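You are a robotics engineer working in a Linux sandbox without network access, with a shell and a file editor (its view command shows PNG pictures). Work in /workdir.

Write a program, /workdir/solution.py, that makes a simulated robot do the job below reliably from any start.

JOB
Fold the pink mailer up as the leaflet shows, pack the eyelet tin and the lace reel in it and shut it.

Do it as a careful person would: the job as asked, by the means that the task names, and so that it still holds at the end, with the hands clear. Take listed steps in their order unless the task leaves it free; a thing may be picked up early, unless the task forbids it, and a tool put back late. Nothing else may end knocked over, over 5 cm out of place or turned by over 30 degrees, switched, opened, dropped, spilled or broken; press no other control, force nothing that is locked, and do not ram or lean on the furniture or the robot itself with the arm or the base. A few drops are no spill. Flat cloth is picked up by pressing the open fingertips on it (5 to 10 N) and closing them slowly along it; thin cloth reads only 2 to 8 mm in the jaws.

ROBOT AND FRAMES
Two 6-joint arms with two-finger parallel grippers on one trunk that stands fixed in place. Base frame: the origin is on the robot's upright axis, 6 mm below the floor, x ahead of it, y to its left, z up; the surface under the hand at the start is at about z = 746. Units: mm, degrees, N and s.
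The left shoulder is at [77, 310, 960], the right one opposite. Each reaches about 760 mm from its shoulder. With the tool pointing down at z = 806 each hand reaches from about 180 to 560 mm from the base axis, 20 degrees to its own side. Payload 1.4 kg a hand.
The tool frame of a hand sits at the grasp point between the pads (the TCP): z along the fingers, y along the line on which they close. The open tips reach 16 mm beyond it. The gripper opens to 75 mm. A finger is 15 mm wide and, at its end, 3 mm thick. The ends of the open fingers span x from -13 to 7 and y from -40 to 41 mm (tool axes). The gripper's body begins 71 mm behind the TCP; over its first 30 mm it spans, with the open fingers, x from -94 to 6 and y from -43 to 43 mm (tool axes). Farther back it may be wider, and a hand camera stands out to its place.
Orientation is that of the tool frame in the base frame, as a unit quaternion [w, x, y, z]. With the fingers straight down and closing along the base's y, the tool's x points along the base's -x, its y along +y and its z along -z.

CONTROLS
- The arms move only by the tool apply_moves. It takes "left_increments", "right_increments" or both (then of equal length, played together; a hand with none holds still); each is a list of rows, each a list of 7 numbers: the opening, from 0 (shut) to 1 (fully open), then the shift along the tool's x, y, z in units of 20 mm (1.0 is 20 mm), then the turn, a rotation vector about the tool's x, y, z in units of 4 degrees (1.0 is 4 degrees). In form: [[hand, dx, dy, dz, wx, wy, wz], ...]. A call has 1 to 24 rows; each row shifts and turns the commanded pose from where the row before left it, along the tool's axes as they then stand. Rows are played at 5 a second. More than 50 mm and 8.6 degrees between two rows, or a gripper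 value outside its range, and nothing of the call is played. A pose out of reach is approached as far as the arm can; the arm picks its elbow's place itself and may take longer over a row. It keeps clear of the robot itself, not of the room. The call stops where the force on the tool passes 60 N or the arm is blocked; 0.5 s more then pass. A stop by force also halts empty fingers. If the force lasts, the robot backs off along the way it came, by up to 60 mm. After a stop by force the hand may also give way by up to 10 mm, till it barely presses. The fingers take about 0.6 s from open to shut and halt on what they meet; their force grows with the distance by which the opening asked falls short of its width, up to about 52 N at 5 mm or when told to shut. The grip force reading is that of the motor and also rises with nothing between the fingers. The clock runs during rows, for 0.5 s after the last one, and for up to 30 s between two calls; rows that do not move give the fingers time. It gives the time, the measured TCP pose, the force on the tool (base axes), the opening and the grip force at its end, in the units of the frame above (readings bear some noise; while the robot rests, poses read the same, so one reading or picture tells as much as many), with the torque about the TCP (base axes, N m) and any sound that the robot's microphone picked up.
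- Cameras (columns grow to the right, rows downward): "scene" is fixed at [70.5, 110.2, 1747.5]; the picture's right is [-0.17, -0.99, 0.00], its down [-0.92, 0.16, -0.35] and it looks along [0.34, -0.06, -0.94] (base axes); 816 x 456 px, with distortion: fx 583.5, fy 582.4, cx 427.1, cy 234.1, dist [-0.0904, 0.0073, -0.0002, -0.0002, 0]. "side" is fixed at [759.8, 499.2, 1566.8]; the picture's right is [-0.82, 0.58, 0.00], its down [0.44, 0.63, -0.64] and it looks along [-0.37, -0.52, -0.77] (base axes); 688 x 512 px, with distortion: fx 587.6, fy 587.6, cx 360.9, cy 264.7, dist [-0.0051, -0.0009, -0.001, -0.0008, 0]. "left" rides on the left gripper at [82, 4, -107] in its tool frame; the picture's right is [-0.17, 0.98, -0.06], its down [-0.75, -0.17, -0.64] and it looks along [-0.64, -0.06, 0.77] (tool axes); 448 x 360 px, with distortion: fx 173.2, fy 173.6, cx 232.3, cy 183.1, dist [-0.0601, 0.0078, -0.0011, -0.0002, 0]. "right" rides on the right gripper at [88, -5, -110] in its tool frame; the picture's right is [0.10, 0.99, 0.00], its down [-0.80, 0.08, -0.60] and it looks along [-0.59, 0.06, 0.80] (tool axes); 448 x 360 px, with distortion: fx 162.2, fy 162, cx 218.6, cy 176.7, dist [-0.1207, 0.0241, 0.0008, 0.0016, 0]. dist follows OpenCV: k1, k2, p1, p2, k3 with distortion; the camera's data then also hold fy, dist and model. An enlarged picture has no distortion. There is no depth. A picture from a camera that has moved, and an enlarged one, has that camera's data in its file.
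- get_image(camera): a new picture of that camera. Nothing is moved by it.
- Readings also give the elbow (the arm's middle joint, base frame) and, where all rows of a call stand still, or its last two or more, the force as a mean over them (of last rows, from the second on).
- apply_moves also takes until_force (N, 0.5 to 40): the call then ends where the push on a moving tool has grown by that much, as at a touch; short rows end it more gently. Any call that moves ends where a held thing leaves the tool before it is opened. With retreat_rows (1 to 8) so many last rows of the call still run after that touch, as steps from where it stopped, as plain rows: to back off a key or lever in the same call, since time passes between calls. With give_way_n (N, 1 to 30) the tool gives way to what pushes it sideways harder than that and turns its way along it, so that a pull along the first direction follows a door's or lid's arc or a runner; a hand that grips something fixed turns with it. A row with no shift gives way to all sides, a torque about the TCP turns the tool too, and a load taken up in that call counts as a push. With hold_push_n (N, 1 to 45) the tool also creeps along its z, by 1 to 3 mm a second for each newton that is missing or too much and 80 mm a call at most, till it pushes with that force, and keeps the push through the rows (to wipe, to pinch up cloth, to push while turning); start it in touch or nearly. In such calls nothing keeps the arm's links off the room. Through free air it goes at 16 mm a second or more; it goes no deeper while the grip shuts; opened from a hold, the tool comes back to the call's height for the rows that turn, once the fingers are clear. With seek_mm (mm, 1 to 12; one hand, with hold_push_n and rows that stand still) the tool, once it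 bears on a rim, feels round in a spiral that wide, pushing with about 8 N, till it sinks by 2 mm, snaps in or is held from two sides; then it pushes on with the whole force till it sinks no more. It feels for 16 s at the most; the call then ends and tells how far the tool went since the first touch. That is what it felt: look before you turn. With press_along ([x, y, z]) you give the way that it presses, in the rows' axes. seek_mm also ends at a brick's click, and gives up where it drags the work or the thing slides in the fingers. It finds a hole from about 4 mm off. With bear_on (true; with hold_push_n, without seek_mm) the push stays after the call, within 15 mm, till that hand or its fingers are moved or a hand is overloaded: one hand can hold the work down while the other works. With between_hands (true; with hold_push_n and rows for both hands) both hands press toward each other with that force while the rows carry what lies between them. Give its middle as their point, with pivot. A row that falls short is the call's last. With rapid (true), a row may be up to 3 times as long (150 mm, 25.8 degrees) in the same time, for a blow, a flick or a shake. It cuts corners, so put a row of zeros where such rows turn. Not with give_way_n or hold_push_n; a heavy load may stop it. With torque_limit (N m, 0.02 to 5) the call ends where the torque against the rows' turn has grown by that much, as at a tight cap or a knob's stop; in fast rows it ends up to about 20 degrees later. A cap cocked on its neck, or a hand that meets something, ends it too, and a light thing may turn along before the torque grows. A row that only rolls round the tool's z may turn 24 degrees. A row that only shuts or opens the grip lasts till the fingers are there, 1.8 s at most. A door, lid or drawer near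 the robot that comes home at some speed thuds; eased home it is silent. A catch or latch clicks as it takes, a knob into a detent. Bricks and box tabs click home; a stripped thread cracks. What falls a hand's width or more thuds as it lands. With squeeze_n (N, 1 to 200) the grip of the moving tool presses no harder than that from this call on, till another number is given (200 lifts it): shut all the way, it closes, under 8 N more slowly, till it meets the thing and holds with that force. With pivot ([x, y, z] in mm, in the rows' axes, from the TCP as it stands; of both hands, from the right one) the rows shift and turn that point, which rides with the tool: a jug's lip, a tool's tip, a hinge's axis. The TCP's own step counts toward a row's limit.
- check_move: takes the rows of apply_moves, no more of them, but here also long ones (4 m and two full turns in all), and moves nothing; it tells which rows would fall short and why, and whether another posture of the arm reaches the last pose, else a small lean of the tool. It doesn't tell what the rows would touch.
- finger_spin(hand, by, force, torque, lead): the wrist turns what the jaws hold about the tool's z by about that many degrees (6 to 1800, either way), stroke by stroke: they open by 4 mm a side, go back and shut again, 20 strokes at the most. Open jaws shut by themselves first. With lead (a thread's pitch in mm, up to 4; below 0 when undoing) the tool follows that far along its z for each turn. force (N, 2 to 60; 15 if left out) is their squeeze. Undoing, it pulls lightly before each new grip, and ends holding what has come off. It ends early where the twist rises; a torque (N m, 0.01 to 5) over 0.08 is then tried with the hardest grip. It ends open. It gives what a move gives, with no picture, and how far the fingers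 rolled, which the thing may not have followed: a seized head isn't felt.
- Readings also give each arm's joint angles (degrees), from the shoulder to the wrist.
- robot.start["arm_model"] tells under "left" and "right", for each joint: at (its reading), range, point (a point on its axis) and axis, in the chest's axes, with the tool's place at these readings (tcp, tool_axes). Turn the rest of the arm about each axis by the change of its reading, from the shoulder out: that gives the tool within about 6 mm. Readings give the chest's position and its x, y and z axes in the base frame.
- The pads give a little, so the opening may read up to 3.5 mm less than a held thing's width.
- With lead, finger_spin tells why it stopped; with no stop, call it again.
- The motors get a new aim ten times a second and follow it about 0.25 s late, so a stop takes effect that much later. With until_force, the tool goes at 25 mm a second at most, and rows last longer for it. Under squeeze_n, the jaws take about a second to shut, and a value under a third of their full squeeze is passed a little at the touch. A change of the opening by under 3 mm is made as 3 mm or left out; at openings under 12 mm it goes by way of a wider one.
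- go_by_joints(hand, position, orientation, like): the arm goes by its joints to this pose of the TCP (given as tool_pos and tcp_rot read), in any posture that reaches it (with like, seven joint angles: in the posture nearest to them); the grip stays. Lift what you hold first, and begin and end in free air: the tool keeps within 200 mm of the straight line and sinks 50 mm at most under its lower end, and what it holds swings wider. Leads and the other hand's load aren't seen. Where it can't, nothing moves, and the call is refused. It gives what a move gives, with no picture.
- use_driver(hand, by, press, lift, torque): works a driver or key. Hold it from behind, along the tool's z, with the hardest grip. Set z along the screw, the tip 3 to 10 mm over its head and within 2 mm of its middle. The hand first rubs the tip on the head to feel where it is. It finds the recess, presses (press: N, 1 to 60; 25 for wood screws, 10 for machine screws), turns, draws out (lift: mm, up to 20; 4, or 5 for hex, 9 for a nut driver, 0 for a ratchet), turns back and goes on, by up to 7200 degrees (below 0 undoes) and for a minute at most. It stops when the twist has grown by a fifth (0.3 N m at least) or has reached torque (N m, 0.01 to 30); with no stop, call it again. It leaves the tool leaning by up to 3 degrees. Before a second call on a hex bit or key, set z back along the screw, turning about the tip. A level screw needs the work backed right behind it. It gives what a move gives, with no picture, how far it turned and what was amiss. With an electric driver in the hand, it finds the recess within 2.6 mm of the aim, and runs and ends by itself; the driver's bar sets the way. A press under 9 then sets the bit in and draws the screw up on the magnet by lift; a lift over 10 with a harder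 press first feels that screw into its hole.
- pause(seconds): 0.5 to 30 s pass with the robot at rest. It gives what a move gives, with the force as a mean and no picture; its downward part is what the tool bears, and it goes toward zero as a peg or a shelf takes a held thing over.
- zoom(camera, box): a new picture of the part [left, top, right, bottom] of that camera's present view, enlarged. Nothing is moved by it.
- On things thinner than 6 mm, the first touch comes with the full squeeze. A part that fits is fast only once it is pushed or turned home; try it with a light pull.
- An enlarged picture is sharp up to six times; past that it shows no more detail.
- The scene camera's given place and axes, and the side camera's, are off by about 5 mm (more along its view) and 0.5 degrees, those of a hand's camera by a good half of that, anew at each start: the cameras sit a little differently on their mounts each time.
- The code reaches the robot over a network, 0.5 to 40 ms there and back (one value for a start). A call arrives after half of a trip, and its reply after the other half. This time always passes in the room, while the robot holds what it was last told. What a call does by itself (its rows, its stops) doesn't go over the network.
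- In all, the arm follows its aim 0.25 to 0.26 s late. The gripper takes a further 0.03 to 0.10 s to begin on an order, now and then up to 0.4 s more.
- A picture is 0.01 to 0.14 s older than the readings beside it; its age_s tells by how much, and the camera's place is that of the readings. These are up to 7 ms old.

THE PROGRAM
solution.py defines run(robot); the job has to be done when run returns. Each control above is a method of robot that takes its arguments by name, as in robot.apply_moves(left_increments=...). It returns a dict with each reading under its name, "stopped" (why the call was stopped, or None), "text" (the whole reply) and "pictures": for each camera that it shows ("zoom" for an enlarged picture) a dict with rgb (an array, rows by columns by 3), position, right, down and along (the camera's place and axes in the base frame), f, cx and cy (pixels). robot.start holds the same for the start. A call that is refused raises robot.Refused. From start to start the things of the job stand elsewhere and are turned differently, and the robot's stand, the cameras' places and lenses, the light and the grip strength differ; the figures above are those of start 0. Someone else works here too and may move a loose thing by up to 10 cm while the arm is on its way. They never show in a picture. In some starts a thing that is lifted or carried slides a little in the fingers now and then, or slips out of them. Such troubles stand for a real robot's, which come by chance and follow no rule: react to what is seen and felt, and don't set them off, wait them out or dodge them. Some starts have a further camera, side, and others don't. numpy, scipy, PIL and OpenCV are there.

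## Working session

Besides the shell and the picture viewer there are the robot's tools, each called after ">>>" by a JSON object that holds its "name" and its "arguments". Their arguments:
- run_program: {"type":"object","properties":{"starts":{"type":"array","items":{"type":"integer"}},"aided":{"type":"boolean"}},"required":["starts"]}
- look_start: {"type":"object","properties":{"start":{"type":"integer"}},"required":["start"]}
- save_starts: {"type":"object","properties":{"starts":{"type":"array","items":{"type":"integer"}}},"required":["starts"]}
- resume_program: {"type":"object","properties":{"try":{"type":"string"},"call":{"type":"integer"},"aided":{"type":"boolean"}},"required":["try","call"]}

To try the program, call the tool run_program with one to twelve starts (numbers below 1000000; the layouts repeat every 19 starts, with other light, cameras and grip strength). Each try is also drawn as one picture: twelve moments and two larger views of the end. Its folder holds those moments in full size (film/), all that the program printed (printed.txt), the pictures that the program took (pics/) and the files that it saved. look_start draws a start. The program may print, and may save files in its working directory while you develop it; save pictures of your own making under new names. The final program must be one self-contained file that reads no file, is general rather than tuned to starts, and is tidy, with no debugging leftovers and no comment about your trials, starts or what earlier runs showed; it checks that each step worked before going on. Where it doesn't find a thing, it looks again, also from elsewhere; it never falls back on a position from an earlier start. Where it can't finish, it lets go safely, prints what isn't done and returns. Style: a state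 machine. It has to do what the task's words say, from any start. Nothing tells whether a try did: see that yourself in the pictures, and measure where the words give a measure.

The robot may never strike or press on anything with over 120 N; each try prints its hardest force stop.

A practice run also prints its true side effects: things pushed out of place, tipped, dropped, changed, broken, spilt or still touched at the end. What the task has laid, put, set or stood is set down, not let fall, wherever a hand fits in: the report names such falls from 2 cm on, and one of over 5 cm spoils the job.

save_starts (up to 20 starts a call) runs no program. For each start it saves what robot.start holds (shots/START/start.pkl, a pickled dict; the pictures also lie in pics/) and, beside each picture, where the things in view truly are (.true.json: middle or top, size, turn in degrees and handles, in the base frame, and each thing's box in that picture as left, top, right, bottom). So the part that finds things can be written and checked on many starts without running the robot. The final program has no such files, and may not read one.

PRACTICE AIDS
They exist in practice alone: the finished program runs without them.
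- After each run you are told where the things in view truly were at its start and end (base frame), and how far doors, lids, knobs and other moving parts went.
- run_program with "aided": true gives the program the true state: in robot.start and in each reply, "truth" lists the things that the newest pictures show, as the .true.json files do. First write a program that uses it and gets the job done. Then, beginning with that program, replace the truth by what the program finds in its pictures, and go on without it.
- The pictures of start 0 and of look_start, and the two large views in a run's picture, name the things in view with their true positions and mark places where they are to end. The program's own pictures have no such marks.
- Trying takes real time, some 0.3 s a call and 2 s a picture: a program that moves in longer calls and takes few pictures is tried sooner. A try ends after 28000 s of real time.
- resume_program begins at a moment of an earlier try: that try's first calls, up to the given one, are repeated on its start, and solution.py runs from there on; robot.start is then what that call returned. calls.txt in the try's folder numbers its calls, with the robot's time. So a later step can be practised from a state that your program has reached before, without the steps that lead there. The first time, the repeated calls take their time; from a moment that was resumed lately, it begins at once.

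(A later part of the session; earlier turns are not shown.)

>>> {"name": "run_program", "arguments": {"starts": [276,277,278,279,280,281,282,283,284,285,286,287]}}

```text
start 276: the program ran to its end; ended at 1150 s after 552 calls; force stops 0; side effects: none; picture: runs/142_start276/film.png
truly, at the start (base frame, mm): pink mailer middle [471.0, 31.0, 738.0], turned -86.0 degrees; eyelet tin middle [659.0, 291.0, 745.0], turned 55.0 degrees; pink mailer inside top [475.0, 31.0, 739.0], turned -86.0 degrees; lace reel middle [635.0, -157.0, 745.0], turned -143.0 degrees; pink mailer right front ear middle [400.0, -70.0, 738.0], turned to -0.0 degrees (shut 90.0, open 0.0); spacer strip middle [346.0, 470.0, 748.0], turned -34.0 degrees; spacer strip middle [349.0, 516.0, 748.0], turned -32.0 degrees; board rest middle [361.0, 540.0, 741.0], turned -22.0 degrees; pink mailer right wall top middle [481.0, -111.0, 738.0], turned to -0.0 degrees (shut 90.0, open 0.0); pink mailer front wall middle [392.0, 26.0, 738.0], turned to 0.0 degrees (shut 90.0, open 0.0); pink mailer right inner wall middle [483.0, -144.0, 738.0], turned to -0.0 degrees (shut 90.0, open 0.0); pink mailer right outer wall middle [479.0, -78.0, 738.0], turned to -0.0 degrees (shut 90.0, open 0.0); spacer strip middle [389.0, 612.0, 748.0], turned -14.0 degrees; spacer strip middle [423.0, 558.0, 745.0], turned -12.0 degrees; book page middle [385.0, 336.0, 749.0], turned -119.0 degrees; spacer strip middle [387.0, 650.0, 748.0], turned -1.0 degrees
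truly, at the end (base frame, mm): pink mailer middle [375.0, -36.0, 738.0], turned -92.0 degrees; eyelet tin middle [377.0, -4.0, 748.0], turned 2.0 degrees; pink mailer inside top [379.0, -36.0, 739.0], turned -92.0 degrees; lace reel middle [378.0, -62.0, 748.0], turned -162.0 degrees; book page middle [461.0, 293.0, 749.0], turned -119.0 degrees; board rest middle [423.0, 315.0, 741.0], turned -119.0 degrees; pink mailer left wall top middle [378.0, 39.0, 799.0], turned to 93.3 degrees (shut 90.0, open 0.0); pink mailer right wall top middle [372.0, -111.0, 799.0], turned to 87.4 degrees (shut 90.0, open 0.0); book page middle [385.0, 336.0, 749.0], turned -119.0 degrees; yellow baby t-shirt middle [428.0, -422.0, 758.0], its own corners (two of the hem, then the upper outer ends) [[366.0, -500.0, 738.0], [416.0, -486.0, 758.0], [520.0, -504.0, 739.0], [393.0, -329.0, 737.0]], the middle of its top edge [514.0, -453.0, 744.0], 26% lying open; pink mailer left outer wall middle [378.0, 43.0, 769.0], turned to 89.6 degrees (shut 90.0, open 0.0); pink mailer right back ear middle [399.0, -112.0, 766.0], turned to 89.4 degrees (shut 90.0, open 0.0); pink mailer right outer wall middle [372.0, -114.0, 769.0], turned to 89.5 degrees (shut 90.0, open 0.0); pink mailer left back ear middle [405.0, 38.0, 766.0], turned to 90.0 degrees (shut 90.0, open 0.0); pink mailer left inner wall middle [378.0, 36.0, 769.0], turned to 86.0 degrees (shut 90.0, open 0.0); pink mailer right inner wall middle [372.0, -107.0, 769.0], turned to 91.9 degrees (shut 90.0, open 0.0)
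truly, parts that move: pink mailer right front ear turns from 90 (shut) to 0 (open) degrees: -0 at the start, -24.1 to 172 on the way, 89.4 at the end; pink mailer right wall top turns from 90 (shut) to 0 (open) degrees: -0 at the start, -0 to 98.7 on the way, 87.4 at the end; pink mailer front wall turns from 90 (shut) to 0 (open) degrees: 0 at the start, 0 to 145.1 on the way, 89.2 at the end; pink mailer right inner wall turns from 90 (shut) to 0 (open) degrees: -0 at the start, -0 to 110.9 on the way, 91.9 at the end; pink mailer right outer wall turns from 90 (shut) to 0 (open) degrees: -0 at the start, -0 to 90.7 on the way, 89.5 at the end; pink mailer left inner wall turns from 90 (shut) to 0 (open) degrees: -0 at the start, -0 to 109.4 on the way, 86 at the end; pink mailer left wall top turns from 90 (shut) to 0 (open) degrees: -0 at the start, -0 to 93.8 on the way, 93.3 at the end; pink mailer left outer wall turns from 90 (shut) to 0 (open) degrees: -0 at the start, -0 to 91.1 on the way, 89.6 at the end
pack the eyelet tin: the eyelet tin is not where it lay
The mailer is folded, packed and shut.

start 277: the program ran to its end; ended at 1045 s after 485 calls; force stops 0; side effects: none; picture: runs/142_start277/film.png
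truly, at the start (base frame, mm): pink mailer middle [421.0, -40.0, 744.0], turned -103.0 degrees; eyelet tin middle [500.0, -251.0, 751.0], turned -171.0 degrees; pink mailer inside top [425.0, -40.0, 745.0], turned -103.0 degrees; lace reel middle [665.0, 130.0, 751.0], turned 99.0 degrees; spacer strip middle [392.0, 459.0, 753.0], turned -36.0 degrees; yellow baby t-shirt middle [326.0, -475.0, 763.0], its own corners (two of the hem, then the upper outer ends) [[252.0, -542.0, 744.0], [304.0, -537.0, 764.0], [404.0, -570.0, 745.0], [306.0, -378.0, 743.0]], the middle of its top edge [406.0, -519.0, 750.0], 26% lying open; spacer strip middle [396.0, 511.0, 751.0], turned -46.0 degrees; spacer strip middle [416.0, 408.0, 751.0], turned -10.0 degrees; book page middle [410.0, 295.0, 755.0], turned -111.0 degrees; board rest middle [452.0, 503.0, 747.0], turned -43.0 degrees; spacer strip middle [440.0, 541.0, 752.0], turned -10.0 degrees; spacer strip middle [448.0, 585.0, 749.0], turned -10.0 degrees; board rest middle [449.0, 280.0, 747.0], turned -111.0 degrees; book page middle [489.0, 265.0, 755.0], turned -111.0 degrees; book back board middle [575.0, 470.0, 764.0], turned -100.0 degrees; book page middle [461.0, 702.0, 756.0], turned -108.0 degrees
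truly, at the end (base frame, mm): pink mailer middle [406.0, -59.0, 744.0], turned -99.0 degrees; eyelet tin middle [409.0, -90.0, 754.0], turned 171.0 degrees; pink mailer inside top [410.0, -60.0, 745.0], turned -99.0 degrees; lace reel middle [415.0, -33.0, 754.0], turned 108.0 degrees; book page middle [489.0, 265.0, 755.0], turned -111.0 degrees; board rest middle [449.0, 280.0, 747.0], turned -111.0 degrees; book page middle [410.0, 295.0, 755.0], turned -111.0 degrees; pink mailer left wall top middle [417.0, 15.0, 805.0], turned to 88.7 degrees (shut 90.0, open 0.0); pink mailer right wall top middle [394.0, -134.0, 805.0], turned to 85.8 degrees (shut 90.0, open 0.0); pink mailer left outer wall middle [418.0, 18.0, 774.0], turned to 89.6 degrees (shut 90.0, open 0.0); pink mailer left front ear middle [389.0, 19.0, 773.0], turned to 90.0 degrees (shut 90.0, open 0.0); pink mailer left inner wall middle [416.0, 11.0, 775.0], turned to 90.6 degrees (shut 90.0, open 0.0); pink mailer right back ear middle [421.0, -138.0, 772.0], turned to 89.4 degrees (shut 90.0, open 0.0); pink mailer left back ear middle [444.0, 11.0, 772.0], turned to 90.1 degrees (shut 90.0, open 0.0); pink mailer left lid wing middle [417.0, 4.0, 780.0], turned to 96.4 degrees (shut 90.0, open 0.0); pink mailer right outer wall middle [394.0, -137.0, 774.0], turned to 89.6 degrees (shut 90.0, open 0.0)
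truly, parts that move: pink mailer right inner wall turns from 90 (shut) to 0 (open) degrees: -0 at the start, -0 to 109.6 on the way, 93.6 at the end; pink mailer right wall top turns from 90 (shut) to 0 (open) degrees: -0 at the start, -0 to 98.8 on the way, 85.8 at the end; pink mailer left inner wall turns from 90 (shut) to 0 (open) degrees: -0 at the start, -0 to 109.9 on the way, 90.6 at the end; pink mailer left wall top turns from 90 (shut) to 0 (open) degrees: -0 at the start, -0.1 to 94.1 on the way, 88.7 at the end; pink mailer left outer wall turns from 90 (shut) to 0 (open) degrees: -0 at the start, -0 to 90.9 on the way, 89.6 at the end; pink mailer left back ear turns from 90 (shut) to 0 (open) degrees: 0 at the start, 0 to 172 on the way, 90.1 at the end; pink mailer left front ear turns from 90 (shut) to 0 (open) degrees: -0 at the start, -20.2 to 172 on the way, 90 at the end; pink mailer left lid wing turns from 90 (shut) to 0 (open) degrees: 0 at the start, -1.4 to 163.3 on the way, 96.4 at the end
The mailer is folded, packed and shut.

start 278: the program ran to its end; ended at 990 s after 433 calls; force stops 0; side effects: none; picture: runs/142_start278/film.png
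truly, at the start (base frame, mm): pink mailer middle [338.0, -62.0, 732.0], turned -134.0 degrees; eyelet tin middle [591.0, 62.0, 738.0], turned 179.0 degrees; pink mailer inside top [341.0, -65.0, 733.0], turned -134.0 degrees; lace reel middle [296.0, -293.0, 740.0], turned -140.0 degrees; spacer strip middle [371.0, 462.0, 739.0], turned 16.0 degrees; spacer strip middle [423.0, 499.0, 743.0], turned -15.0 degrees; spacer strip middle [399.0, 409.0, 739.0], turned -16.0 degrees; board rest middle [416.0, 516.0, 736.0], turned 18.0 degrees; spacer strip middle [406.0, 566.0, 743.0], turned -47.0 degrees; spacer strip middle [387.0, 364.0, 732.0], turned -15.0 degrees; book back board middle [551.0, 417.0, 753.0], turned -105.0 degrees; book page middle [379.0, 266.0, 744.0], turned -105.0 degrees; pink mailer right wall top middle [239.0, -165.0, 732.0], turned to -0.0 degrees (shut 90.0, open 0.0); pink mailer right outer wall middle [263.0, -141.0, 732.0], turned to -0.0 degrees (shut 90.0, open 0.0); board rest middle [421.0, 255.0, 735.0], turned -105.0 degrees; pink mailer right back ear middle [328.0, -185.0, 732.0], turned to 0.0 degrees (shut 90.0, open 0.0)
truly, at the end (base frame, mm): pink mailer middle [374.0, -27.0, 732.0], turned -89.0 degrees; eyelet tin middle [376.0, 2.0, 741.0], turned 178.0 degrees; pink mailer inside top [378.0, -27.0, 733.0], turned -89.0 degrees; lace reel middle [376.0, -54.0, 743.0], turned 169.0 degrees; book page middle [379.0, 266.0, 744.0], turned -105.0 degrees; book page middle [462.0, 244.0, 744.0], turned -105.0 degrees; board rest middle [421.0, 255.0, 735.0], turned -105.0 degrees; pink mailer right wall top middle [375.0, -102.0, 793.0], turned to 85.8 degrees (shut 90.0, open 0.0); pink mailer left wall top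 middle [373.0, 49.0, 793.0], turned to 88.7 degrees (shut 90.0, open 0.0); pink mailer right outer wall middle [375.0, -105.0, 763.0], turned to 89.6 degrees (shut 90.0, open 0.0); pink mailer left outer wall middle [373.0, 52.0, 763.0], turned to 89.6 degrees (shut 90.0, open 0.0); pink mailer right back ear middle [402.0, -101.0, 760.0], turned to 89.9 degrees (shut 90.0, open 0.0); pink mailer left back ear middle [400.0, 49.0, 760.0], turned to 90.0 degrees (shut 90.0, open 0.0); thumb nut middle [552.0, 201.0, 736.0], turned 52.0 degrees; spacer strip middle [387.0, 364.0, 732.0], turned -15.0 degrees; pink mailer right inner wall middle [375.0, -98.0, 764.0], turned to 93.5 degrees (shut 90.0, open 0.0)
truly, parts that move: pink mailer right wall top turns from 90 (shut) to 0 (open) degrees: -0 at the start, -0 to 98.6 on the way, 85.8 at the end; pink mailer right outer wall turns from 90 (shut) to 0 (open) degrees: -0 at the start, -0 to 90.7 on the way, 89.6 at the end; pink mailer right back ear turns from 90 (shut) to 0 (open) degrees: 0 at the start, 0 to 172 on the way, 89.9 at the end; pink mailer right inner wall turns from 90 (shut) to 0 (open) degrees: -0 at the start, -0 to 110.2 on the way, 93.5 at the end; pink mailer right lid wing turns from 90 (shut) to 0 (open) degrees: 0 at the start, 0 to 172 on the way, 94.1 at the end; pink mailer left inner wall turns from 90 (shut) to 0 (open) degrees: -0 at the start, -0 to 109.6 on the way, 90.6 at the end; pink mailer left wall top turns from 90 (shut) to 0 (open) degrees: -0 at the start, -0 to 92.7 on the way, 88.7 at the end; pink mailer left outer wall turns from 90 (shut) to 0 (open) degrees: -0 at the start, -0 to 91.1 on the way, 89.6 at the end
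The mailer is folded, packed and shut.

start 279: the program ran to its end; ended at 1088 s after 496 calls; force stops 0; side effects: none; picture: runs/142_start279/film.png
truly, at the start (base frame, mm): pink mailer middle [290.0, 125.0, 746.0], turned -91.0 degrees; eyelet tin middle [420.0, -139.0, 753.0], turned 141.0 degrees; pink mailer inside top [294.0, 125.0, 748.0], turned -91.0 degrees; lace reel middle [412.0, 330.0, 754.0], turned 23.0 degrees; pink mailer left inner wall middle [294.0, 300.0, 746.0], turned to -0.0 degrees (shut 90.0, open 0.0); pink mailer left wall top middle [294.0, 267.0, 746.0], turned to -0.0 degrees (shut 90.0, open 0.0); pink mailer left outer wall middle [293.0, 234.0, 746.0], turned to -0.0 degrees (shut 90.0, open 0.0); pink mailer left back ear middle [370.0, 219.0, 746.0], turned to 0.0 degrees (shut 90.0, open 0.0); pink mailer left lid wing middle [449.0, 210.0, 746.0], turned to 0.0 degrees (shut 90.0, open 0.0); pink mailer left front ear middle [214.0, 223.0, 746.0], turned to -0.0 degrees (shut 90.0, open 0.0); yellow baby t-shirt middle [426.0, -325.0, 766.0], its own corners (two of the hem, then the upper outer ends) [[384.0, -416.0, 746.0], [429.0, -391.0, 766.0], [534.0, -382.0, 747.0], [369.0, -243.0, 746.0]], the middle of its top edge [517.0, -335.0, 753.0], 26% lying open; book page middle [276.0, 426.0, 758.0], turned -85.0 degrees; pink mailer back wall middle [370.0, 123.0, 746.0], turned to -0.0 degrees (shut 90.0, open 0.0); board rest middle [234.0, 423.0, 750.0], turned -85.0 degrees; thumb nut middle [421.0, 449.0, 750.0], turned 146.0 degrees; book page middle [192.0, 419.0, 758.0], turned -85.0 degrees
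truly, at the end (base frame, mm): pink mailer middle [385.0, -36.0, 746.0], turned -95.0 degrees; eyelet tin middle [391.0, -67.0, 756.0], turned 176.0 degrees; pink mailer inside top [389.0, -36.0, 748.0], turned -95.0 degrees; lace reel middle [391.0, -7.0, 757.0], turned 13.0 degrees; yellow baby t-shirt middle [426.0, -325.0, 766.0], its own corners (two of the hem, then the upper outer ends) [[384.0, -416.0, 746.0], [429.0, -391.0, 766.0], [534.0, -382.0, 747.0], [369.0, -243.0, 746.0]], the middle of its top edge [517.0, -335.0, 753.0], 26% lying open; pink mailer right wall top middle [379.0, -111.0, 807.0], turned to 86.1 degrees (shut 90.0, open 0.0); pink mailer left wall top middle [391.0, 39.0, 807.0], turned to 88.3 degrees (shut 90.0, open 0.0); pink mailer right back ear middle [405.0, -113.0, 775.0], turned to 89.4 degrees (shut 90.0, open 0.0); pink mailer right outer wall middle [378.0, -114.0, 777.0], turned to 89.6 degrees (shut 90.0, open 0.0); pink mailer left outer wall middle [391.0, 42.0, 777.0], turned to 89.6 degrees (shut 90.0, open 0.0); pink mailer left back ear middle [418.0, 37.0, 775.0], turned to 90.0 degrees (shut 90.0, open 0.0); pink mailer right inner wall middle [379.0, -107.0, 778.0], turned to 93.2 degrees (shut 90.0, open 0.0); pink mailer left inner wall middle [391.0, 35.0, 778.0], turned to 91.0 degrees (shut 90.0, open 0.0); pink mailer left front ear middle [363.0, 41.0, 775.0], turned to 89.9 degrees (shut 90.0, open 0.0); pink mailer right lid wing middle [381.0, -99.0, 783.0], turned to 100.0 degrees (shut 90.0, open 0.0); pink mailer left lid wing middle [392.0, 27.0, 783.0], turned to 100.3 degrees (shut 90.0, open 0.0)
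truly, parts that move: pink mailer left inner wall turns from 90 (shut) to 0 (open) degrees: -0 at the start, -0.1 to 109.2 on the way, 91 at the end; pink mailer left wall top turns from 90 (shut) to 0 (open) degrees: -0 at the start, -0.1 to 93.9 on the way, 88.3 at the end; pink mailer left outer wall turns from 90 (shut) to 0 (open) degrees: -0 at the start, -0 to 90.8 on the way, 89.6 at the end; pink mailer left back ear turns from 90 (shut) to 0 (open) degrees: 0 at the start, 0 to 172 on the way, 90 at the end; pink mailer left lid wing turns from 90 (shut) to 0 (open) degrees: 0 at the start, -1.4 to 170.7 on the way, 100.3 at the end; pink mailer left front ear turns from 90 (shut) to 0 (open) degrees: -0 at the start, -11.5 to 172 on the way, 89.9 at the end; pink mailer back wall turns from 90 (shut) to 0 (open) degrees: -0 at the start, -0 to 91.3 on the way, 91.3 at the end; pink mailer lid turns from 90 (shut) to 0 (open) degrees: -0 at the start, -5.7 to 91.5 on the way, 91.5 at the end
The mailer is folded, packed and shut.

start 280: the program ran to its end; ended at 1027 s after 473 calls; force stops 0; side effects: none; picture: runs/142_start280/film.png
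truly, at the start (base frame, mm): pink mailer middle [324.0, 67.0, 738.0], turned -96.0 degrees; eyelet tin middle [473.0, -219.0, 746.0], turned -71.0 degrees; pink mailer inside top [328.0, 66.0, 740.0], turned -96.0 degrees; lace reel middle [494.0, 256.0, 745.0], turned 87.0 degrees; pink mailer right wall top middle [308.0, -75.0, 738.0], turned to -0.0 degrees (shut 90.0, open 0.0); book back board middle [307.0, 529.0, 760.0], turned -79.0 degrees; pink mailer right outer wall middle [312.0, -41.0, 738.0], turned to -0.0 degrees (shut 90.0, open 0.0); pink mailer right inner wall middle [305.0, -108.0, 738.0], turned to -0.0 degrees (shut 90.0, open 0.0); pink mailer right back ear middle [391.0, -37.0, 738.0], turned to 0.0 degrees (shut 90.0, open 0.0); pink mailer right front ear middle [236.0, -20.0, 738.0], turned to -0.0 degrees (shut 90.0, open 0.0); board rest middle [184.0, 506.0, 742.0], turned 24.0 degrees; spacer strip middle [156.0, 511.0, 749.0], turned 3.0 degrees; spacer strip middle [173.0, 475.0, 749.0], turned 4.0 degrees; thumb nut middle [389.0, 450.0, 743.0], turned 114.0 degrees; spacer strip middle [146.0, 598.0, 749.0], turned 11.0 degrees; pink mailer right lid wing middle [470.0, -39.0, 738.0], turned to 0.0 degrees (shut 90.0, open 0.0)
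truly, at the end (base frame, mm): pink mailer middle [378.0, -26.0, 738.0], turned -90.0 degrees; eyelet tin middle [373.0, -56.0, 749.0], turned 178.0 degrees; pink mailer inside top [382.0, -26.0, 740.0], turned -90.0 degrees; lace reel middle [378.0, 1.0, 748.0], turned 93.0 degrees; book page middle [323.0, 316.0, 750.0], turned -88.0 degrees; pink mailer left wall top middle [377.0, 49.0, 799.0], turned to 94.8 degrees (shut 90.0, open 0.0); pink mailer right wall top middle [378.0, -101.0, 800.0], turned to 86.1 degrees (shut 90.0, open 0.0); pink mailer left outer wall middle [377.0, 52.0, 769.0], turned to 89.6 degrees (shut 90.0, open 0.0); pink mailer right outer wall middle [378.0, -105.0, 769.0], turned to 89.6 degrees (shut 90.0, open 0.0); pink mailer left back ear middle [404.0, 49.0, 767.0], turned to 89.4 degrees (shut 90.0, open 0.0); pink mailer right back ear middle [405.0, -101.0, 767.0], turned to 89.4 degrees (shut 90.0, open 0.0); pink mailer left inner wall middle [377.0, 45.0, 769.0], turned to 84.5 degrees (shut 90.0, open 0.0); pink mailer right inner wall middle [378.0, -98.0, 770.0], turned to 93.2 degrees (shut 90.0, open 0.0); pink mailer left lid wing middle [379.0, 38.0, 775.0], turned to 97.5 degrees (shut 90.0, open 0.0); rose button middle [485.0, 363.0, 745.0], turned 158.0 degrees; pink mailer right lid wing middle [379.0, -91.0, 775.0], turned to 95.5 degrees (shut 90.0, open 0.0)
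truly, parts that move: pink mailer right wall top turns from 90 (shut) to 0 (open) degrees: -0 at the start, -0 to 98.7 on the way, 86.1 at the end; pink mailer right outer wall turns from 90 (shut) to 0 (open) degrees: -0 at the start, -0 to 90.8 on the way, 89.6 at the end; pink mailer right inner wall turns from 90 (shut) to 0 (open) degrees: -0 at the start, -0 to 109.3 on the way, 93.2 at the end; pink mailer right back ear turns from 90 (shut) to 0 (open) degrees: 0 at the start, 0 to 172 on the way, 89.4 at the end; pink mailer right front ear turns from 90 (shut) to 0 (open) degrees: -0 at the start, -13.3 to 172 on the way, 89.4 at the end; pink mailer right lid wing turns from 90 (shut) to 0 (open) degrees: 0 at the start, 0 to 167.4 on the way, 95.5 at the end; pink mailer left inner wall turns from 90 (shut) to 0 (open) degrees: -0 at the start, -0 to 109.5 on the way, 84.5 at the end; pink mailer left wall top turns from 90 (shut) to 0 (open) degrees: -0 at the start, -0 to 95 on the way, 94.8 at the end
The mailer is folded, packed and shut.

start 281: the program ran to its end; ended at 1078 s after 492 calls; force stops 0; side effects: none; picture: runs/142_start281/film.png
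truly, at the start (base frame, mm): pink mailer middle [438.0, 26.0, 746.0], turned -141.0 degrees; eyelet tin middle [664.0, 92.0, 753.0], turned -6.0 degrees; pink mailer inside top [440.0, 23.0, 748.0], turned -141.0 degrees; lace reel middle [388.0, -167.0, 753.0], turned 140.0 degrees; pink mailer right inner wall middle [301.0, -85.0, 746.0], turned to -0.0 degrees (shut 90.0, open 0.0); pink mailer right wall top middle [327.0, -64.0, 746.0], turned to -0.0 degrees (shut 90.0, open 0.0); pink mailer right outer wall middle [353.0, -43.0, 746.0], turned to -0.0 degrees (shut 90.0, open 0.0); pink mailer right back ear middle [412.0, -95.0, 746.0], turned to 0.0 degrees (shut 90.0, open 0.0); pink mailer front wall middle [388.0, 88.0, 746.0], turned to 0.0 degrees (shut 90.0, open 0.0); pink mailer right front ear middle [314.0, 26.0, 746.0], turned to -0.0 degrees (shut 90.0, open 0.0); pink mailer right lid wing middle [468.0, -152.0, 746.0], turned to 0.0 degrees (shut 90.0, open 0.0); pink mailer left front ear middle [463.0, 148.0, 746.0], turned to -0.0 degrees (shut 90.0, open 0.0); book page middle [408.0, 289.0, 758.0], turned -114.0 degrees; board rest middle [450.0, 271.0, 749.0], turned -114.0 degrees; pink mailer back wall middle [488.0, -36.0, 746.0], turned to -0.0 degrees (shut 90.0, open 0.0); book page middle [491.0, 252.0, 758.0], turned -114.0 degrees
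truly, at the end (base frame, mm): pink mailer middle [376.0, -33.0, 746.0], turned -95.0 degrees; eyelet tin middle [379.0, -6.0, 756.0], turned -6.0 degrees; pink mailer inside top [380.0, -34.0, 748.0], turned -95.0 degrees; lace reel middle [377.0, -65.0, 756.0], turned 109.0 degrees; book page middle [408.0, 289.0, 758.0], turned -114.0 degrees; board rest middle [450.0, 271.0, 749.0], turned -114.0 degrees; book page middle [491.0, 252.0, 758.0], turned -114.0 degrees; pink mailer left wall top middle [382.0, 42.0, 807.0], turned to 88.3 degrees (shut 90.0, open 0.0); pink mailer right wall top middle [369.0, -108.0, 807.0], turned to 87.6 degrees (shut 90.0, open 0.0); pink mailer left outer wall middle [383.0, 45.0, 777.0], turned to 89.6 degrees (shut 90.0, open 0.0); pink mailer right back ear middle [396.0, -110.0, 775.0], turned to 89.8 degrees (shut 90.0, open 0.0); pink mailer right outer wall middle [368.0, -111.0, 777.0], turned to 89.6 degrees (shut 90.0, open 0.0); pink mailer left back ear middle [409.0, 39.0, 775.0], turned to 90.0 degrees (shut 90.0, open 0.0); pink mailer left inner wall middle [382.0, 38.0, 778.0], turned to 91.0 degrees (shut 90.0, open 0.0); pink mailer left front ear middle [354.0, 44.0, 775.0], turned to 90.0 degrees (shut 90.0, open 0.0); pink mailer left lid wing middle [383.0, 30.0, 783.0], turned to 97.9 degrees (shut 90.0, open 0.0)
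truly, parts that move: pink mailer right inner wall turns from 90 (shut) to 0 (open) degrees: -0 at the start, -0 to 109.3 on the way, 91.7 at the end; pink mailer right wall top turns from 90 (shut) to 0 (open) degrees: -0 at the start, -0 to 98.4 on the way, 87.6 at the end; pink mailer right outer wall turns from 90 (shut) to 0 (open) degrees: -0 at the start, -0 to 90.7 on the way, 89.6 at the end; pink mailer right back ear turns from 90 (shut) to 0 (open) degrees: 0 at the start, 0 to 172 on the way, 89.8 at the end; pink mailer front wall turns from 90 (shut) to 0 (open) degrees: 0 at the start, 0 to 141.3 on the way, 89.2 at the end; pink mailer right front ear turns from 90 (shut) to 0 (open) degrees: -0 at the start, -13.5 to 172 on the way, 89.9 at the end; pink mailer right lid wing turns from 90 (shut) to 0 (open) degrees: 0 at the start, -0.7 to 167.6 on the way, 96.6 at the end; pink mailer left front ear turns from 90 (shut) to 0 (open) degrees: -0 at the start, -13.5 to 172 on the way, 90 at the end
The mailer is folded, packed and shut.

start 282: the program ran to its end; ended at 1103 s after 498 calls; force stops 0; side effects: none; picture: runs/142_start282/film.png
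truly, at the start (base frame, mm): pink mailer middle [435.0, -28.0, 736.0], turned -73.0 degrees; eyelet tin middle [622.0, 224.0, 742.0], turned -160.0 degrees; pink mailer inside top [439.0, -27.0, 737.0], turned -73.0 degrees; lace reel middle [619.0, -188.0, 744.0], turned 49.0 degrees; spacer strip middle [303.0, 453.0, 746.0], turned 18.0 degrees; spacer strip middle [298.0, 478.0, 746.0], turned 11.0 degrees; spacer strip middle [294.0, 517.0, 746.0], turned 0.0 degrees; board rest middle [281.0, 533.0, 739.0], turned 11.0 degrees; book page middle [301.0, 338.0, 748.0], turned -135.0 degrees; spacer strip middle [272.0, 580.0, 746.0], turned 11.0 degrees; spacer strip middle [264.0, 627.0, 746.0], turned 11.0 degrees; board rest middle [334.0, 304.0, 739.0], turned -135.0 degrees; thumb nut middle [444.0, 424.0, 740.0], turned 156.0 degrees; book back board middle [424.0, 560.0, 758.0], turned -79.0 degrees; book page middle [367.0, 270.0, 748.0], turned -135.0 degrees; thumb nut middle [507.0, 417.0, 740.0], turned 72.0 degrees
truly, at the end (base frame, mm): pink mailer middle [384.0, -37.0, 736.0], turned -89.0 degrees; eyelet tin middle [388.0, -8.0, 745.0], turned 179.0 degrees; pink mailer inside top [388.0, -37.0, 737.0], turned -89.0 degrees; lace reel middle [389.0, -64.0, 747.0], turned 47.0 degrees; book page middle [367.0, 270.0, 748.0], turned -135.0 degrees; board rest middle [334.0, 304.0, 739.0], turned -135.0 degrees; pink mailer right wall top middle [386.0, -112.0, 797.0], turned to 87.0 degrees (shut 90.0, open 0.0); pink mailer left wall top middle [383.0, 38.0, 797.0], turned to 88.0 degrees (shut 90.0, open 0.0); pink mailer right outer wall middle [386.0, -115.0, 766.0], turned to 89.5 degrees (shut 90.0, open 0.0); pink mailer left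 outer wall middle [383.0, 42.0, 766.0], turned to 89.6 degrees (shut 90.0, open 0.0); pink mailer right back ear middle [413.0, -111.0, 764.0], turned to 89.4 degrees (shut 90.0, open 0.0); pink mailer left back ear middle [410.0, 39.0, 764.0], turned to 90.1 degrees (shut 90.0, open 0.0); pink mailer right inner wall middle [386.0, -108.0, 767.0], turned to 92.3 degrees (shut 90.0, open 0.0); pink mailer left inner wall middle [383.0, 35.0, 767.0], turned to 91.3 degrees (shut 90.0, open 0.0); pink mailer right lid wing middle [387.0, -102.0, 772.0], turned to 95.4 degrees (shut 90.0, open 0.0); pink mailer left lid wing middle [385.0, 29.0, 772.0], turned to 94.5 degrees (shut 90.0, open 0.0)
truly, parts that move: pink mailer left inner wall turns from 90 (shut) to 0 (open) degrees: -0 at the start, -0 to 109.2 on the way, 91.3 at the end; pink mailer left wall top turns from 90 (shut) to 0 (open) degrees: -0 at the start, -0 to 91.9 on the way, 88 at the end; pink mailer left outer wall turns from 90 (shut) to 0 (open) degrees: -0 at the start, -0.1 to 91.4 on the way, 89.6 at the end; pink mailer left back ear turns from 90 (shut) to 0 (open) degrees: 0 at the start, 0 to 172 on the way, 90.1 at the end; pink mailer left front ear turns from 90 (shut) to 0 (open) degrees: -0 at the start, -14.2 to 172 on the way, 90 at the end; pink mailer left lid wing turns from 90 (shut) to 0 (open) degrees: 0 at the start, 0 to 170.5 on the way, 94.5 at the end; pink mailer back wall turns from 90 (shut) to 0 (open) degrees: -0 at the start, -0 to 91.3 on the way, 91.3 at the end; pink mailer front wall turns from 90 (shut) to 0 (open) degrees: 0 at the start, 0 to 141.7 on the way, 89.2 at the end
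The mailer is folded, packed and shut.

start 283: the program ran to its end; ended at 1014 s after 474 calls; force stops 0; side effects: none; picture: runs/142_start283/film.png
truly, at the start (base frame, mm): pink mailer middle [390.0, 85.0, 742.0], turned -95.0 degrees; eyelet tin middle [589.0, 230.0, 749.0], turned 172.0 degrees; pink mailer inside top [394.0, 85.0, 743.0], turned -95.0 degrees; lace reel middle [491.0, -199.0, 750.0], turned -46.0 degrees; spacer strip middle [404.0, 564.0, 753.0], turned -3.0 degrees; spacer strip middle [402.0, 521.0, 753.0], turned -3.0 degrees; spacer strip middle [406.0, 606.0, 753.0], turned -3.0 degrees; board rest middle [409.0, 585.0, 746.0], turned 15.0 degrees; spacer strip middle [408.0, 648.0, 753.0], turned -3.0 degrees; spacer strip middle [400.0, 478.0, 747.0], turned -1.0 degrees; yellow baby t-shirt middle [426.0, -413.0, 762.0], its own corners (two of the hem, then the upper outer ends) [[361.0, -489.0, 742.0], [412.0, -477.0, 762.0], [515.0, -497.0, 743.0], [393.0, -319.0, 741.0]], the middle of its top edge [511.0, -447.0, 749.0], 26% lying open; book page middle [374.0, 368.0, 754.0], turned -81.0 degrees; board rest middle [420.0, 376.0, 746.0], turned -81.0 degrees; book page middle [467.0, 384.0, 754.0], turned -81.0 degrees; book page middle [474.0, 753.0, 753.0], turned -90.0 degrees; book back board middle [549.0, 557.0, 762.0], turned -93.0 degrees
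truly, at the end (base frame, mm): pink mailer middle [368.0, -36.0, 742.0], turned -93.0 degrees; eyelet tin middle [369.0, -4.0, 752.0], turned 173.0 degrees; pink mailer inside top [372.0, -36.0, 743.0], turned -93.0 degrees; lace reel middle [366.0, -65.0, 753.0], turned -51.0 degrees; pink mailer right wall top middle [364.0, -111.0, 803.0], turned to 88.1 degrees (shut 90.0, open 0.0); yellow baby t-shirt middle [426.0, -413.0, 762.0], its own corners (two of the hem, then the upper outer ends) [[361.0, -489.0, 742.0], [412.0, -477.0, 762.0], [515.0, -497.0, 743.0], [393.0, -319.0, 741.0]], the middle of its top edge [511.0, -447.0, 749.0], 26% lying open; pink mailer left wall top middle [372.0, 39.0, 803.0], turned to 94.8 degrees (shut 90.0, open 0.0); pink mailer right back ear middle [391.0, -112.0, 770.0], turned to 89.5 degrees (shut 90.0, open 0.0); pink mailer right outer wall middle [364.0, -114.0, 773.0], turned to 89.6 degrees (shut 90.0, open 0.0); pink mailer right inner wall middle [364.0, -107.0, 773.0], turned to 91.2 degrees (shut 90.0, open 0.0); pink mailer right lid wing middle [366.0, -100.0, 779.0], turned to 95.7 degrees (shut 90.0, open 0.0); pink mailer left outer wall middle [372.0, 43.0, 773.0], turned to 89.6 degrees (shut 90.0, open 0.0); pink mailer left back ear middle [399.0, 38.0, 770.0], turned to 89.4 degrees (shut 90.0, open 0.0); pink mailer right front ear middle [336.0, -109.0, 771.0], turned to 89.5 degrees (shut 90.0, open 0.0); book page middle [374.0, 368.0, 754.0], turned -81.0 degrees; pink mailer left inner wall middle [372.0, 36.0, 773.0], turned to 84.5 degrees (shut 90.0, open 0.0)
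truly, parts that move: pink mailer left inner wall turns from 90 (shut) to 0 (open) degrees: -0 at the start, -0 to 109.3 on the way, 84.5 at the end; pink mailer left front ear turns from 90 (shut) to 0 (open) degrees: -0 at the start, -11.6 to 172 on the way, 89.4 at the end; pink mailer left wall top turns from 90 (shut) to 0 (open) degrees: -0 at the start, -0 to 95 on the way, 94.8 at the end; pink mailer left outer wall turns from 90 (shut) to 0 (open) degrees: -0 at the start, -0 to 91 on the way, 89.6 at the end; pink mailer left back ear turns from 90 (shut) to 0 (open) degrees: 0 at the start, 0 to 172 on the way, 89.4 at the end; pink mailer left lid wing turns from 90 (shut) to 0 (open) degrees: 0 at the start, -0.8 to 167.6 on the way, 95.2 at the end; pink mailer back wall turns from 90 (shut) to 0 (open) degrees: -0 at the start, -0 to 91.3 on the way, 91.2 at the end; pink mailer lid turns from 90 (shut) to 0 (open) degrees: -0 at the start, -3.9 to 91.5 on the way, 91.5 at the end
move the lace reel aside: the lace reel is not where it lay
The mailer is folded, packed and shut.

start 284: the program ran to its end; ended at 1017 s after 471 calls; force stops 0; side effects: none; picture: runs/142_start284/film.png
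truly, at the start (base frame, mm): pink mailer middle [304.0, 71.0, 734.0], turned -125.0 degrees; eyelet tin middle [524.0, 195.0, 742.0], turned -126.0 degrees; pink mailer inside top [307.0, 69.0, 736.0], turned -125.0 degrees; lace reel middle [372.0, -297.0, 742.0], turned 16.0 degrees; spacer strip middle [313.0, 451.0, 744.0], turned 23.0 degrees; spacer strip middle [325.0, 502.0, 744.0], turned 8.0 degrees; pink mailer right back ear middle [312.0, -52.0, 734.0], turned to 0.0 degrees (shut 90.0, open 0.0); pink mailer right lid wing middle [381.0, -92.0, 734.0], turned to 0.0 degrees (shut 90.0, open 0.0); pink mailer right inner wall middle [202.0, -72.0, 734.0], turned to -0.0 degrees (shut 90.0, open 0.0); pink mailer right wall top middle [221.0, -45.0, 734.0], turned to -0.0 degrees (shut 90.0, open 0.0); board rest middle [334.0, 545.0, 738.0], turned -10.0 degrees; spacer strip middle [361.0, 536.0, 744.0], turned -10.0 degrees; book page middle [298.0, 338.0, 747.0], turned -105.0 degrees; pink mailer right outer wall middle [241.0, -18.0, 734.0], turned to -0.0 degrees (shut 90.0, open 0.0); spacer strip middle [334.0, 594.0, 744.0], turned -41.0 degrees; pink mailer lid middle [432.0, -19.0, 734.0], turned to -0.0 degrees (shut 90.0, open 0.0)
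truly, at the end (base frame, mm): pink mailer middle [385.0, -19.0, 734.0], turned -89.0 degrees; eyelet tin middle [386.0, 8.0, 745.0], turned 178.0 degrees; pink mailer inside top [389.0, -19.0, 736.0], turned -89.0 degrees; lace reel middle [390.0, -54.0, 745.0], turned 6.0 degrees; book page middle [388.0, 314.0, 747.0], turned -105.0 degrees; board rest middle [343.0, 326.0, 738.0], turned -105.0 degrees; pink mailer left wall top middle [384.0, 56.0, 795.0], turned to 94.8 degrees (shut 90.0, open 0.0); pink mailer right wall top middle [387.0, -94.0, 796.0], turned to 86.8 degrees (shut 90.0, open 0.0); pink mailer left outer wall middle [384.0, 59.0, 765.0], turned to 89.6 degrees (shut 90.0, open 0.0); pink mailer left back ear middle [411.0, 57.0, 763.0], turned to 89.9 degrees (shut 90.0, open 0.0); pink mailer right outer wall middle [387.0, -98.0, 765.0], turned to 89.5 degrees (shut 90.0, open 0.0); pink mailer right back ear middle [414.0, -93.0, 763.0], turned to 89.4 degrees (shut 90.0, open 0.0); pink mailer left inner wall middle [384.0, 52.0, 765.0], turned to 84.5 degrees (shut 90.0, open 0.0); pink mailer right inner wall middle [387.0, -90.0, 766.0], turned to 92.5 degrees (shut 90.0, open 0.0); thumb nut middle [544.0, 310.0, 739.0], turned 60.0 degrees; pink mailer left lid wing middle [385.0, 46.0, 771.0], turned to 95.6 degrees (shut 90.0, open 0.0)
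truly, parts that move: pink mailer right back ear turns from 90 (shut) to 0 (open) degrees: 0 at the start, 0 to 172 on the way, 89.4 at the end; pink mailer right lid wing turns from 90 (shut) to 0 (open) degrees: 0 at the start, -0.3 to 163.8 on the way, 95 at the end; pink mailer right inner wall turns from 90 (shut) to 0 (open) degrees: -0 at the start, -0 to 110.3 on the way, 92.5 at the end; pink mailer right wall top turns from 90 (shut) to 0 (open) degrees: -0 at the start, -0 to 98.9 on the way, 86.8 at the end; pink mailer right outer wall turns from 90 (shut) to 0 (open) degrees: -0 at the start, -0 to 90.7 on the way, 89.5 at the end; pink mailer lid turns from 90 (shut) to 0 (open) degrees: -0 at the start, -4.9 to 91.5 on the way, 91.5 at the end; pink mailer left front ear turns from 90 (shut) to 0 (open) degrees: -0 at the start, -11 to 172 on the way, 89.7 at the end; pink mailer left inner wall turns from 90 (shut) to 0 (open) degrees: -0 at the start, -0 to 109.6 on the way, 84.5 at the end
pack the eyelet tin: the eyelet tin is not where it lay
The mailer is folded, packed and shut.

start 285: the program ran to its end; ended at 970 s after 431 calls; force stops 0; side effects: none; picture: runs/142_start285/film.png
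truly, at the start (base frame, mm): pink mailer middle [334.0, -16.0, 748.0], turned -101.0 degrees; eyelet tin middle [511.0, 215.0, 754.0], turned -42.0 degrees; pink mailer inside top [338.0, -17.0, 749.0], turned -101.0 degrees; lace reel middle [435.0, -224.0, 755.0], turned 5.0 degrees; spacer strip middle [227.0, 436.0, 759.0], turned 12.0 degrees; board rest middle [239.0, 494.0, 752.0], turned -6.0 degrees; spacer strip middle [240.0, 534.0, 759.0], turned -12.0 degrees; spacer strip middle [237.0, 389.0, 759.0], turned 12.0 degrees; spacer strip middle [178.0, 485.0, 755.0], turned -26.0 degrees; book back board middle [359.0, 513.0, 769.0], turned -78.0 degrees; spacer strip middle [197.0, 577.0, 756.0], turned 12.0 degrees; book page middle [276.0, 301.0, 760.0], turned -78.0 degrees; book page middle [356.0, 318.0, 760.0], turned -78.0 degrees; board rest middle [316.0, 310.0, 751.0], turned -78.0 degrees; pink mailer right wall top middle [307.0, -157.0, 748.0], turned to -0.0 degrees (shut 90.0, open 0.0); pink mailer right outer wall middle [314.0, -124.0, 748.0], turned to -0.0 degrees (shut 90.0, open 0.0)
truly, at the end (base frame, mm): pink mailer middle [379.0, -21.0, 748.0], turned -90.0 degrees; eyelet tin middle [387.0, 7.0, 757.0], turned -2.0 degrees; pink mailer inside top [383.0, -21.0, 749.0], turned -90.0 degrees; lace reel middle [384.0, -50.0, 758.0], turned 0.0 degrees; book page middle [356.0, 318.0, 760.0], turned -78.0 degrees; thumb nut middle [466.0, 308.0, 752.0], turned 102.0 degrees; board rest middle [316.0, 310.0, 751.0], turned -78.0 degrees; pink mailer left wall top middle [379.0, 54.0, 809.0], turned to 94.7 degrees (shut 90.0, open 0.0); pink mailer right wall top middle [380.0, -96.0, 809.0], turned to 86.6 degrees (shut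 90.0, open 0.0); thumb nut middle [421.0, 359.0, 752.0], turned 143.0 degrees; pink mailer left outer wall middle [379.0, 58.0, 779.0], turned to 89.6 degrees (shut 90.0, open 0.0); pink mailer left back ear middle [406.0, 54.0, 776.0], turned to 89.4 degrees (shut 90.0, open 0.0); pink mailer right outer wall middle [380.0, -99.0, 779.0], turned to 89.6 degrees (shut 90.0, open 0.0); book page middle [276.0, 301.0, 760.0], turned -78.0 degrees; pink mailer right back ear middle [407.0, -96.0, 776.0], turned to 89.4 degrees (shut 90.0, open 0.0); pink mailer left inner wall middle [379.0, 51.0, 779.0], turned to 84.6 degrees (shut 90.0, open 0.0)
truly, parts that move: pink mailer right wall top turns from 90 (shut) to 0 (open) degrees: -0 at the start, -0 to 98.7 on the way, 86.6 at the end; pink mailer right outer wall turns from 90 (shut) to 0 (open) degrees: -0 at the start, -0 to 90.7 on the way, 89.6 at the end; pink mailer left inner wall turns from 90 (shut) to 0 (open) degrees: -0 at the start, -0 to 109.7 on the way, 84.6 at the end; pink mailer left wall top turns from 90 (shut) to 0 (open) degrees: -0 at the start, -0 to 95.1 on the way, 94.7 at the end; pink mailer left outer wall turns from 90 (shut) to 0 (open) degrees: -0 at the start, -0 to 91.2 on the way, 89.6 at the end; pink mailer left back ear turns from 90 (shut) to 0 (open) degrees: 0 at the start, 0 to 172 on the way, 89.4 at the end; pink mailer left front ear turns from 90 (shut) to 0 (open) degrees: -0 at the start, -8.6 to 172 on the way, 89.5 at the end; pink mailer left lid wing turns from 90 (shut) to 0 (open) degrees: 0 at the start, -1.5 to 167.1 on the way, 94.4 at the end
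The mailer is folded, packed and shut.

start 286: the program ran to its end; ended at 744 s after 329 calls; force stops 0; side effects: none; picture: runs/142_start286/film.png
truly, at the start (base frame, mm): pink mailer middle [266.0, 50.0, 742.0], turned -93.0 degrees; eyelet tin middle [370.0, 323.0, 749.0], turned -50.0 degrees; pink mailer inside top [270.0, 50.0, 744.0], turned -93.0 degrees; lace reel middle [392.0, -189.0, 750.0], turned 140.0 degrees; pink mailer right back ear middle [340.0, -50.0, 742.0], turned to 0.0 degrees (shut 90.0, open 0.0); pink mailer right wall top middle [259.0, -92.0, 742.0], turned to -0.0 degrees (shut 90.0, open 0.0); pink mailer right outer wall middle [261.0, -59.0, 742.0], turned to -0.0 degrees (shut 90.0, open 0.0); pink mailer right inner wall middle [258.0, -125.0, 742.0], turned to -0.0 degrees (shut 90.0, open 0.0); pink mailer right lid wing middle [419.0, -46.0, 742.0], turned to 0.0 degrees (shut 90.0, open 0.0); pink mailer left inner wall middle [275.0, 226.0, 742.0], turned to -0.0 degrees (shut 90.0, open 0.0); pink mailer left wall top middle [273.0, 193.0, 742.0], turned to -0.0 degrees (shut 90.0, open 0.0); pink mailer left back ear middle [349.0, 143.0, 742.0], turned to 0.0 degrees (shut 90.0, open 0.0); pink mailer back wall middle [346.0, 46.0, 742.0], turned to -0.0 degrees (shut 90.0, open 0.0); rose button middle [425.0, 421.0, 749.0], turned 145.0 degrees; thumb nut middle [328.0, 418.0, 747.0], turned 141.0 degrees; pink mailer right front ear middle [184.0, -42.0, 742.0], turned to -0.0 degrees (shut 90.0, open 0.0)
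truly, at the end (base frame, mm): pink mailer middle [279.0, -58.0, 742.0], turned -60.0 degrees; eyelet tin middle [370.0, 323.0, 749.0], turned -50.0 degrees; pink mailer inside top [282.0, -56.0, 744.0], turned -60.0 degrees; lace reel middle [495.0, -298.0, 750.0], turned 120.0 degrees; pink mailer left lid wing middle [355.0, 90.0, 800.0], turned to 0.3 degrees (shut 90.0, open 0.0); yellow baby t-shirt middle [341.0, -371.0, 762.0], its own corners (two of the hem, then the upper outer ends) [[293.0, -458.0, 743.0], [340.0, -437.0, 763.0], [446.0, -436.0, 744.0], [291.0, -285.0, 742.0]], the middle of its top edge [431.0, -387.0, 749.0], 26% lying open; pink mailer right inner wall middle [367.0, -210.0, 743.0], turned to 0.0 degrees (shut 90.0, open 0.0); pink mailer left back ear middle [295.0, 38.0, 776.0], turned to 90.2 degrees (shut 90.0, open 0.0); pink mailer right wall top middle [351.0, -181.0, 743.0], turned to 0.1 degrees (shut 90.0, open 0.0); pink mailer tuck flap middle [455.0, 45.0, 839.0], turned to 0.0 degrees (shut 90.0, open 0.0); pink mailer right front ear middle [260.0, -180.0, 743.0], turned to 0.8 degrees (shut 90.0, open 0.0); pink mailer lid middle [401.0, 13.0, 800.0], turned to -0.2 degrees (shut 90.0, open 0.0); pink mailer right outer wall middle [334.0, -152.0, 743.0], turned to 0.4 degrees (shut 90.0, open 0.0); pink mailer left inner wall middle [190.0, 94.0, 743.0], turned to 0.1 degrees (shut 90.0, open 0.0); pink mailer left wall top middle [207.0, 66.0, 743.0], turned to 0.2 degrees (shut 90.0, open 0.0); pink mailer left outer wall middle [224.0, 37.0, 743.0], turned to 0.5 degrees (shut 90.0, open 0.0)
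truly, parts that move: pink mailer right back ear turns from 90 (shut) to 0 (open) degrees: 0 at the start, 0 to 172 on the way, 85.3 at the end; pink mailer right wall top turns from 90 (shut) to 0 (open) degrees: -0 at the start, -0 to 0.2 on the way, 0.1 at the end; pink mailer right outer wall turns from 90 (shut) to 0 (open) degrees: -0 at the start, -0.1 to 1.1 on the way, 0.4 at the end; pink mailer right inner wall turns from 90 (shut) to 0 (open) degrees: -0 at the start, -0 to 0.1 on the way, 0 at the end; pink mailer right lid wing turns from 90 (shut) to 0 (open) degrees: 0 at the start, 0 to 0.5 on the way, 0.4 at the end; pink mailer left inner wall turns from 90 (shut) to 0 (open) degrees: -0 at the start, -0 to 0.1 on the way, 0.1 at the end; pink mailer left wall top turns from 90 (shut) to 0 (open) degrees: -0 at the start, -0 to 0.3 on the way, 0.2 at the end; pink mailer left back ear turns from 90 (shut) to 0 (open) degrees: 0 at the start, 0 to 172 on the way, 90.2 at the end
lift the front wall: the right fingers missed the card
lift the front wall: the right fingers missed the card
lift the front wall: the right fingers missed the card
lift the front wall: the right fingers missed the card
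Not done: lift the front wall, steady the back wall, stand the front wall up, fold the right front ear, fold the left front ear, raise the left outer wall, lock the left inner wall, press the left tab home, raise the right outer wall, lock the right inner wall, press the right tab home, press the left tab again, pack the eyelet tin, pack the lace reel, fold the left wing, fold the right wing, crease the tuck flap, shut the lid, press the lid home, make the lid stay down

start 287: the program ran to its end; ended at 1092 s after 502 calls; force stops 0; side effects: none; picture: runs/142_start287/film.png
truly, at the start (base frame, mm): pink mailer middle [381.0, -137.0, 743.0], turned -97.0 degrees; eyelet tin middle [517.0, 48.0, 750.0], turned 59.0 degrees; pink mailer inside top [385.0, -138.0, 744.0], turned -97.0 degrees; lace reel middle [427.0, -336.0, 750.0], turned 111.0 degrees; pink mailer right inner wall middle [361.0, -312.0, 743.0], turned to -0.0 degrees (shut 90.0, open 0.0); pink mailer right wall top middle [365.0, -279.0, 743.0], turned to -0.0 degrees (shut 90.0, open 0.0); pink mailer right outer wall middle [369.0, -245.0, 743.0], turned to -0.0 degrees (shut 90.0, open 0.0); pink mailer right back ear middle [448.0, -242.0, 743.0], turned to 0.0 degrees (shut 90.0, open 0.0); pink mailer right front ear middle [293.0, -224.0, 743.0], turned to -0.0 degrees (shut 90.0, open 0.0); spacer strip middle [449.0, 363.0, 754.0], turned -25.0 degrees; spacer strip middle [452.0, 398.0, 754.0], turned -11.0 degrees; spacer strip middle [433.0, 302.0, 752.0], turned -11.0 degrees; board rest middle [473.0, 397.0, 747.0], turned -44.0 degrees; pink mailer right lid wing middle [527.0, -243.0, 743.0], turned to 0.0 degrees (shut 90.0, open 0.0); pink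 mailer back wall middle [460.0, -146.0, 743.0], turned to -0.0 degrees (shut 90.0, open 0.0); spacer strip middle [471.0, 493.0, 749.0], turned -11.0 degrees
truly, at the end (base frame, mm): pink mailer middle [373.0, -24.0, 743.0], turned -91.0 degrees; eyelet tin middle [373.0, -58.0, 753.0], turned -2.0 degrees; pink mailer inside top [377.0, -25.0, 745.0], turned -91.0 degrees; lace reel middle [378.0, -3.0, 753.0], turned 113.0 degrees; book page middle [427.0, 209.0, 754.0], turned -101.0 degrees; board rest middle [473.0, 200.0, 746.0], turned -101.0 degrees; spacer strip middle [433.0, 302.0, 752.0], turned -11.0 degrees; book page middle [519.0, 190.0, 754.0], turned -101.0 degrees; pink mailer left wall top middle [374.0, 51.0, 804.0], turned to 94.8 degrees (shut 90.0, open 0.0); pink mailer right wall top middle [372.0, -100.0, 804.0], turned to 86.7 degrees (shut 90.0, open 0.0); spacer strip middle [449.0, 363.0, 754.0], turned -25.0 degrees; pink mailer left outer wall middle [375.0, 54.0, 774.0], turned to 89.6 degrees (shut 90.0, open 0.0); pink mailer right outer wall middle [372.0, -103.0, 774.0], turned to 89.6 degrees (shut 90.0, open 0.0); pink mailer left back ear middle [401.0, 50.0, 772.0], turned to 89.4 degrees (shut 90.0, open 0.0); pink mailer right back ear middle [399.0, -100.0, 772.0], turned to 89.8 degrees (shut 90.0, open 0.0); pink mailer left inner wall middle [374.0, 47.0, 774.0], turned to 84.5 degrees (shut 90.0, open 0.0)
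truly, parts that move: pink mailer right inner wall turns from 90 (shut) to 0 (open) degrees: -0 at the start, -0 to 109.4 on the way, 92.6 at the end; pink mailer right wall top turns from 90 (shut) to 0 (open) degrees: -0 at the start, -0 to 98.5 on the way, 86.7 at the end; pink mailer right outer wall turns from 90 (shut) to 0 (open) degrees: -0 at the start, -0 to 90.7 on the way, 89.6 at the end; pink mailer right back ear turns from 90 (shut) to 0 (open) degrees: 0 at the start, 0 to 172 on the way, 89.8 at the end; pink mailer right front ear turns from 90 (shut) to 0 (open) degrees: -0 at the start, -17.9 to 172 on the way, 89.8 at the end; pink mailer right lid wing turns from 90 (shut) to 0 (open) degrees: 0 at the start, -1.2 to 169.9 on the way, 93.3 at the end; pink mailer back wall turns from 90 (shut) to 0 (open) degrees: -0 at the start, -0 to 91.3 on the way, 91.2 at the end; pink mailer left inner wall turns from 90 (shut) to 0 (open) degrees: -0 at the start, -0 to 110.1 on the way, 84.5 at the end
The mailer is folded, packed and shut.
```

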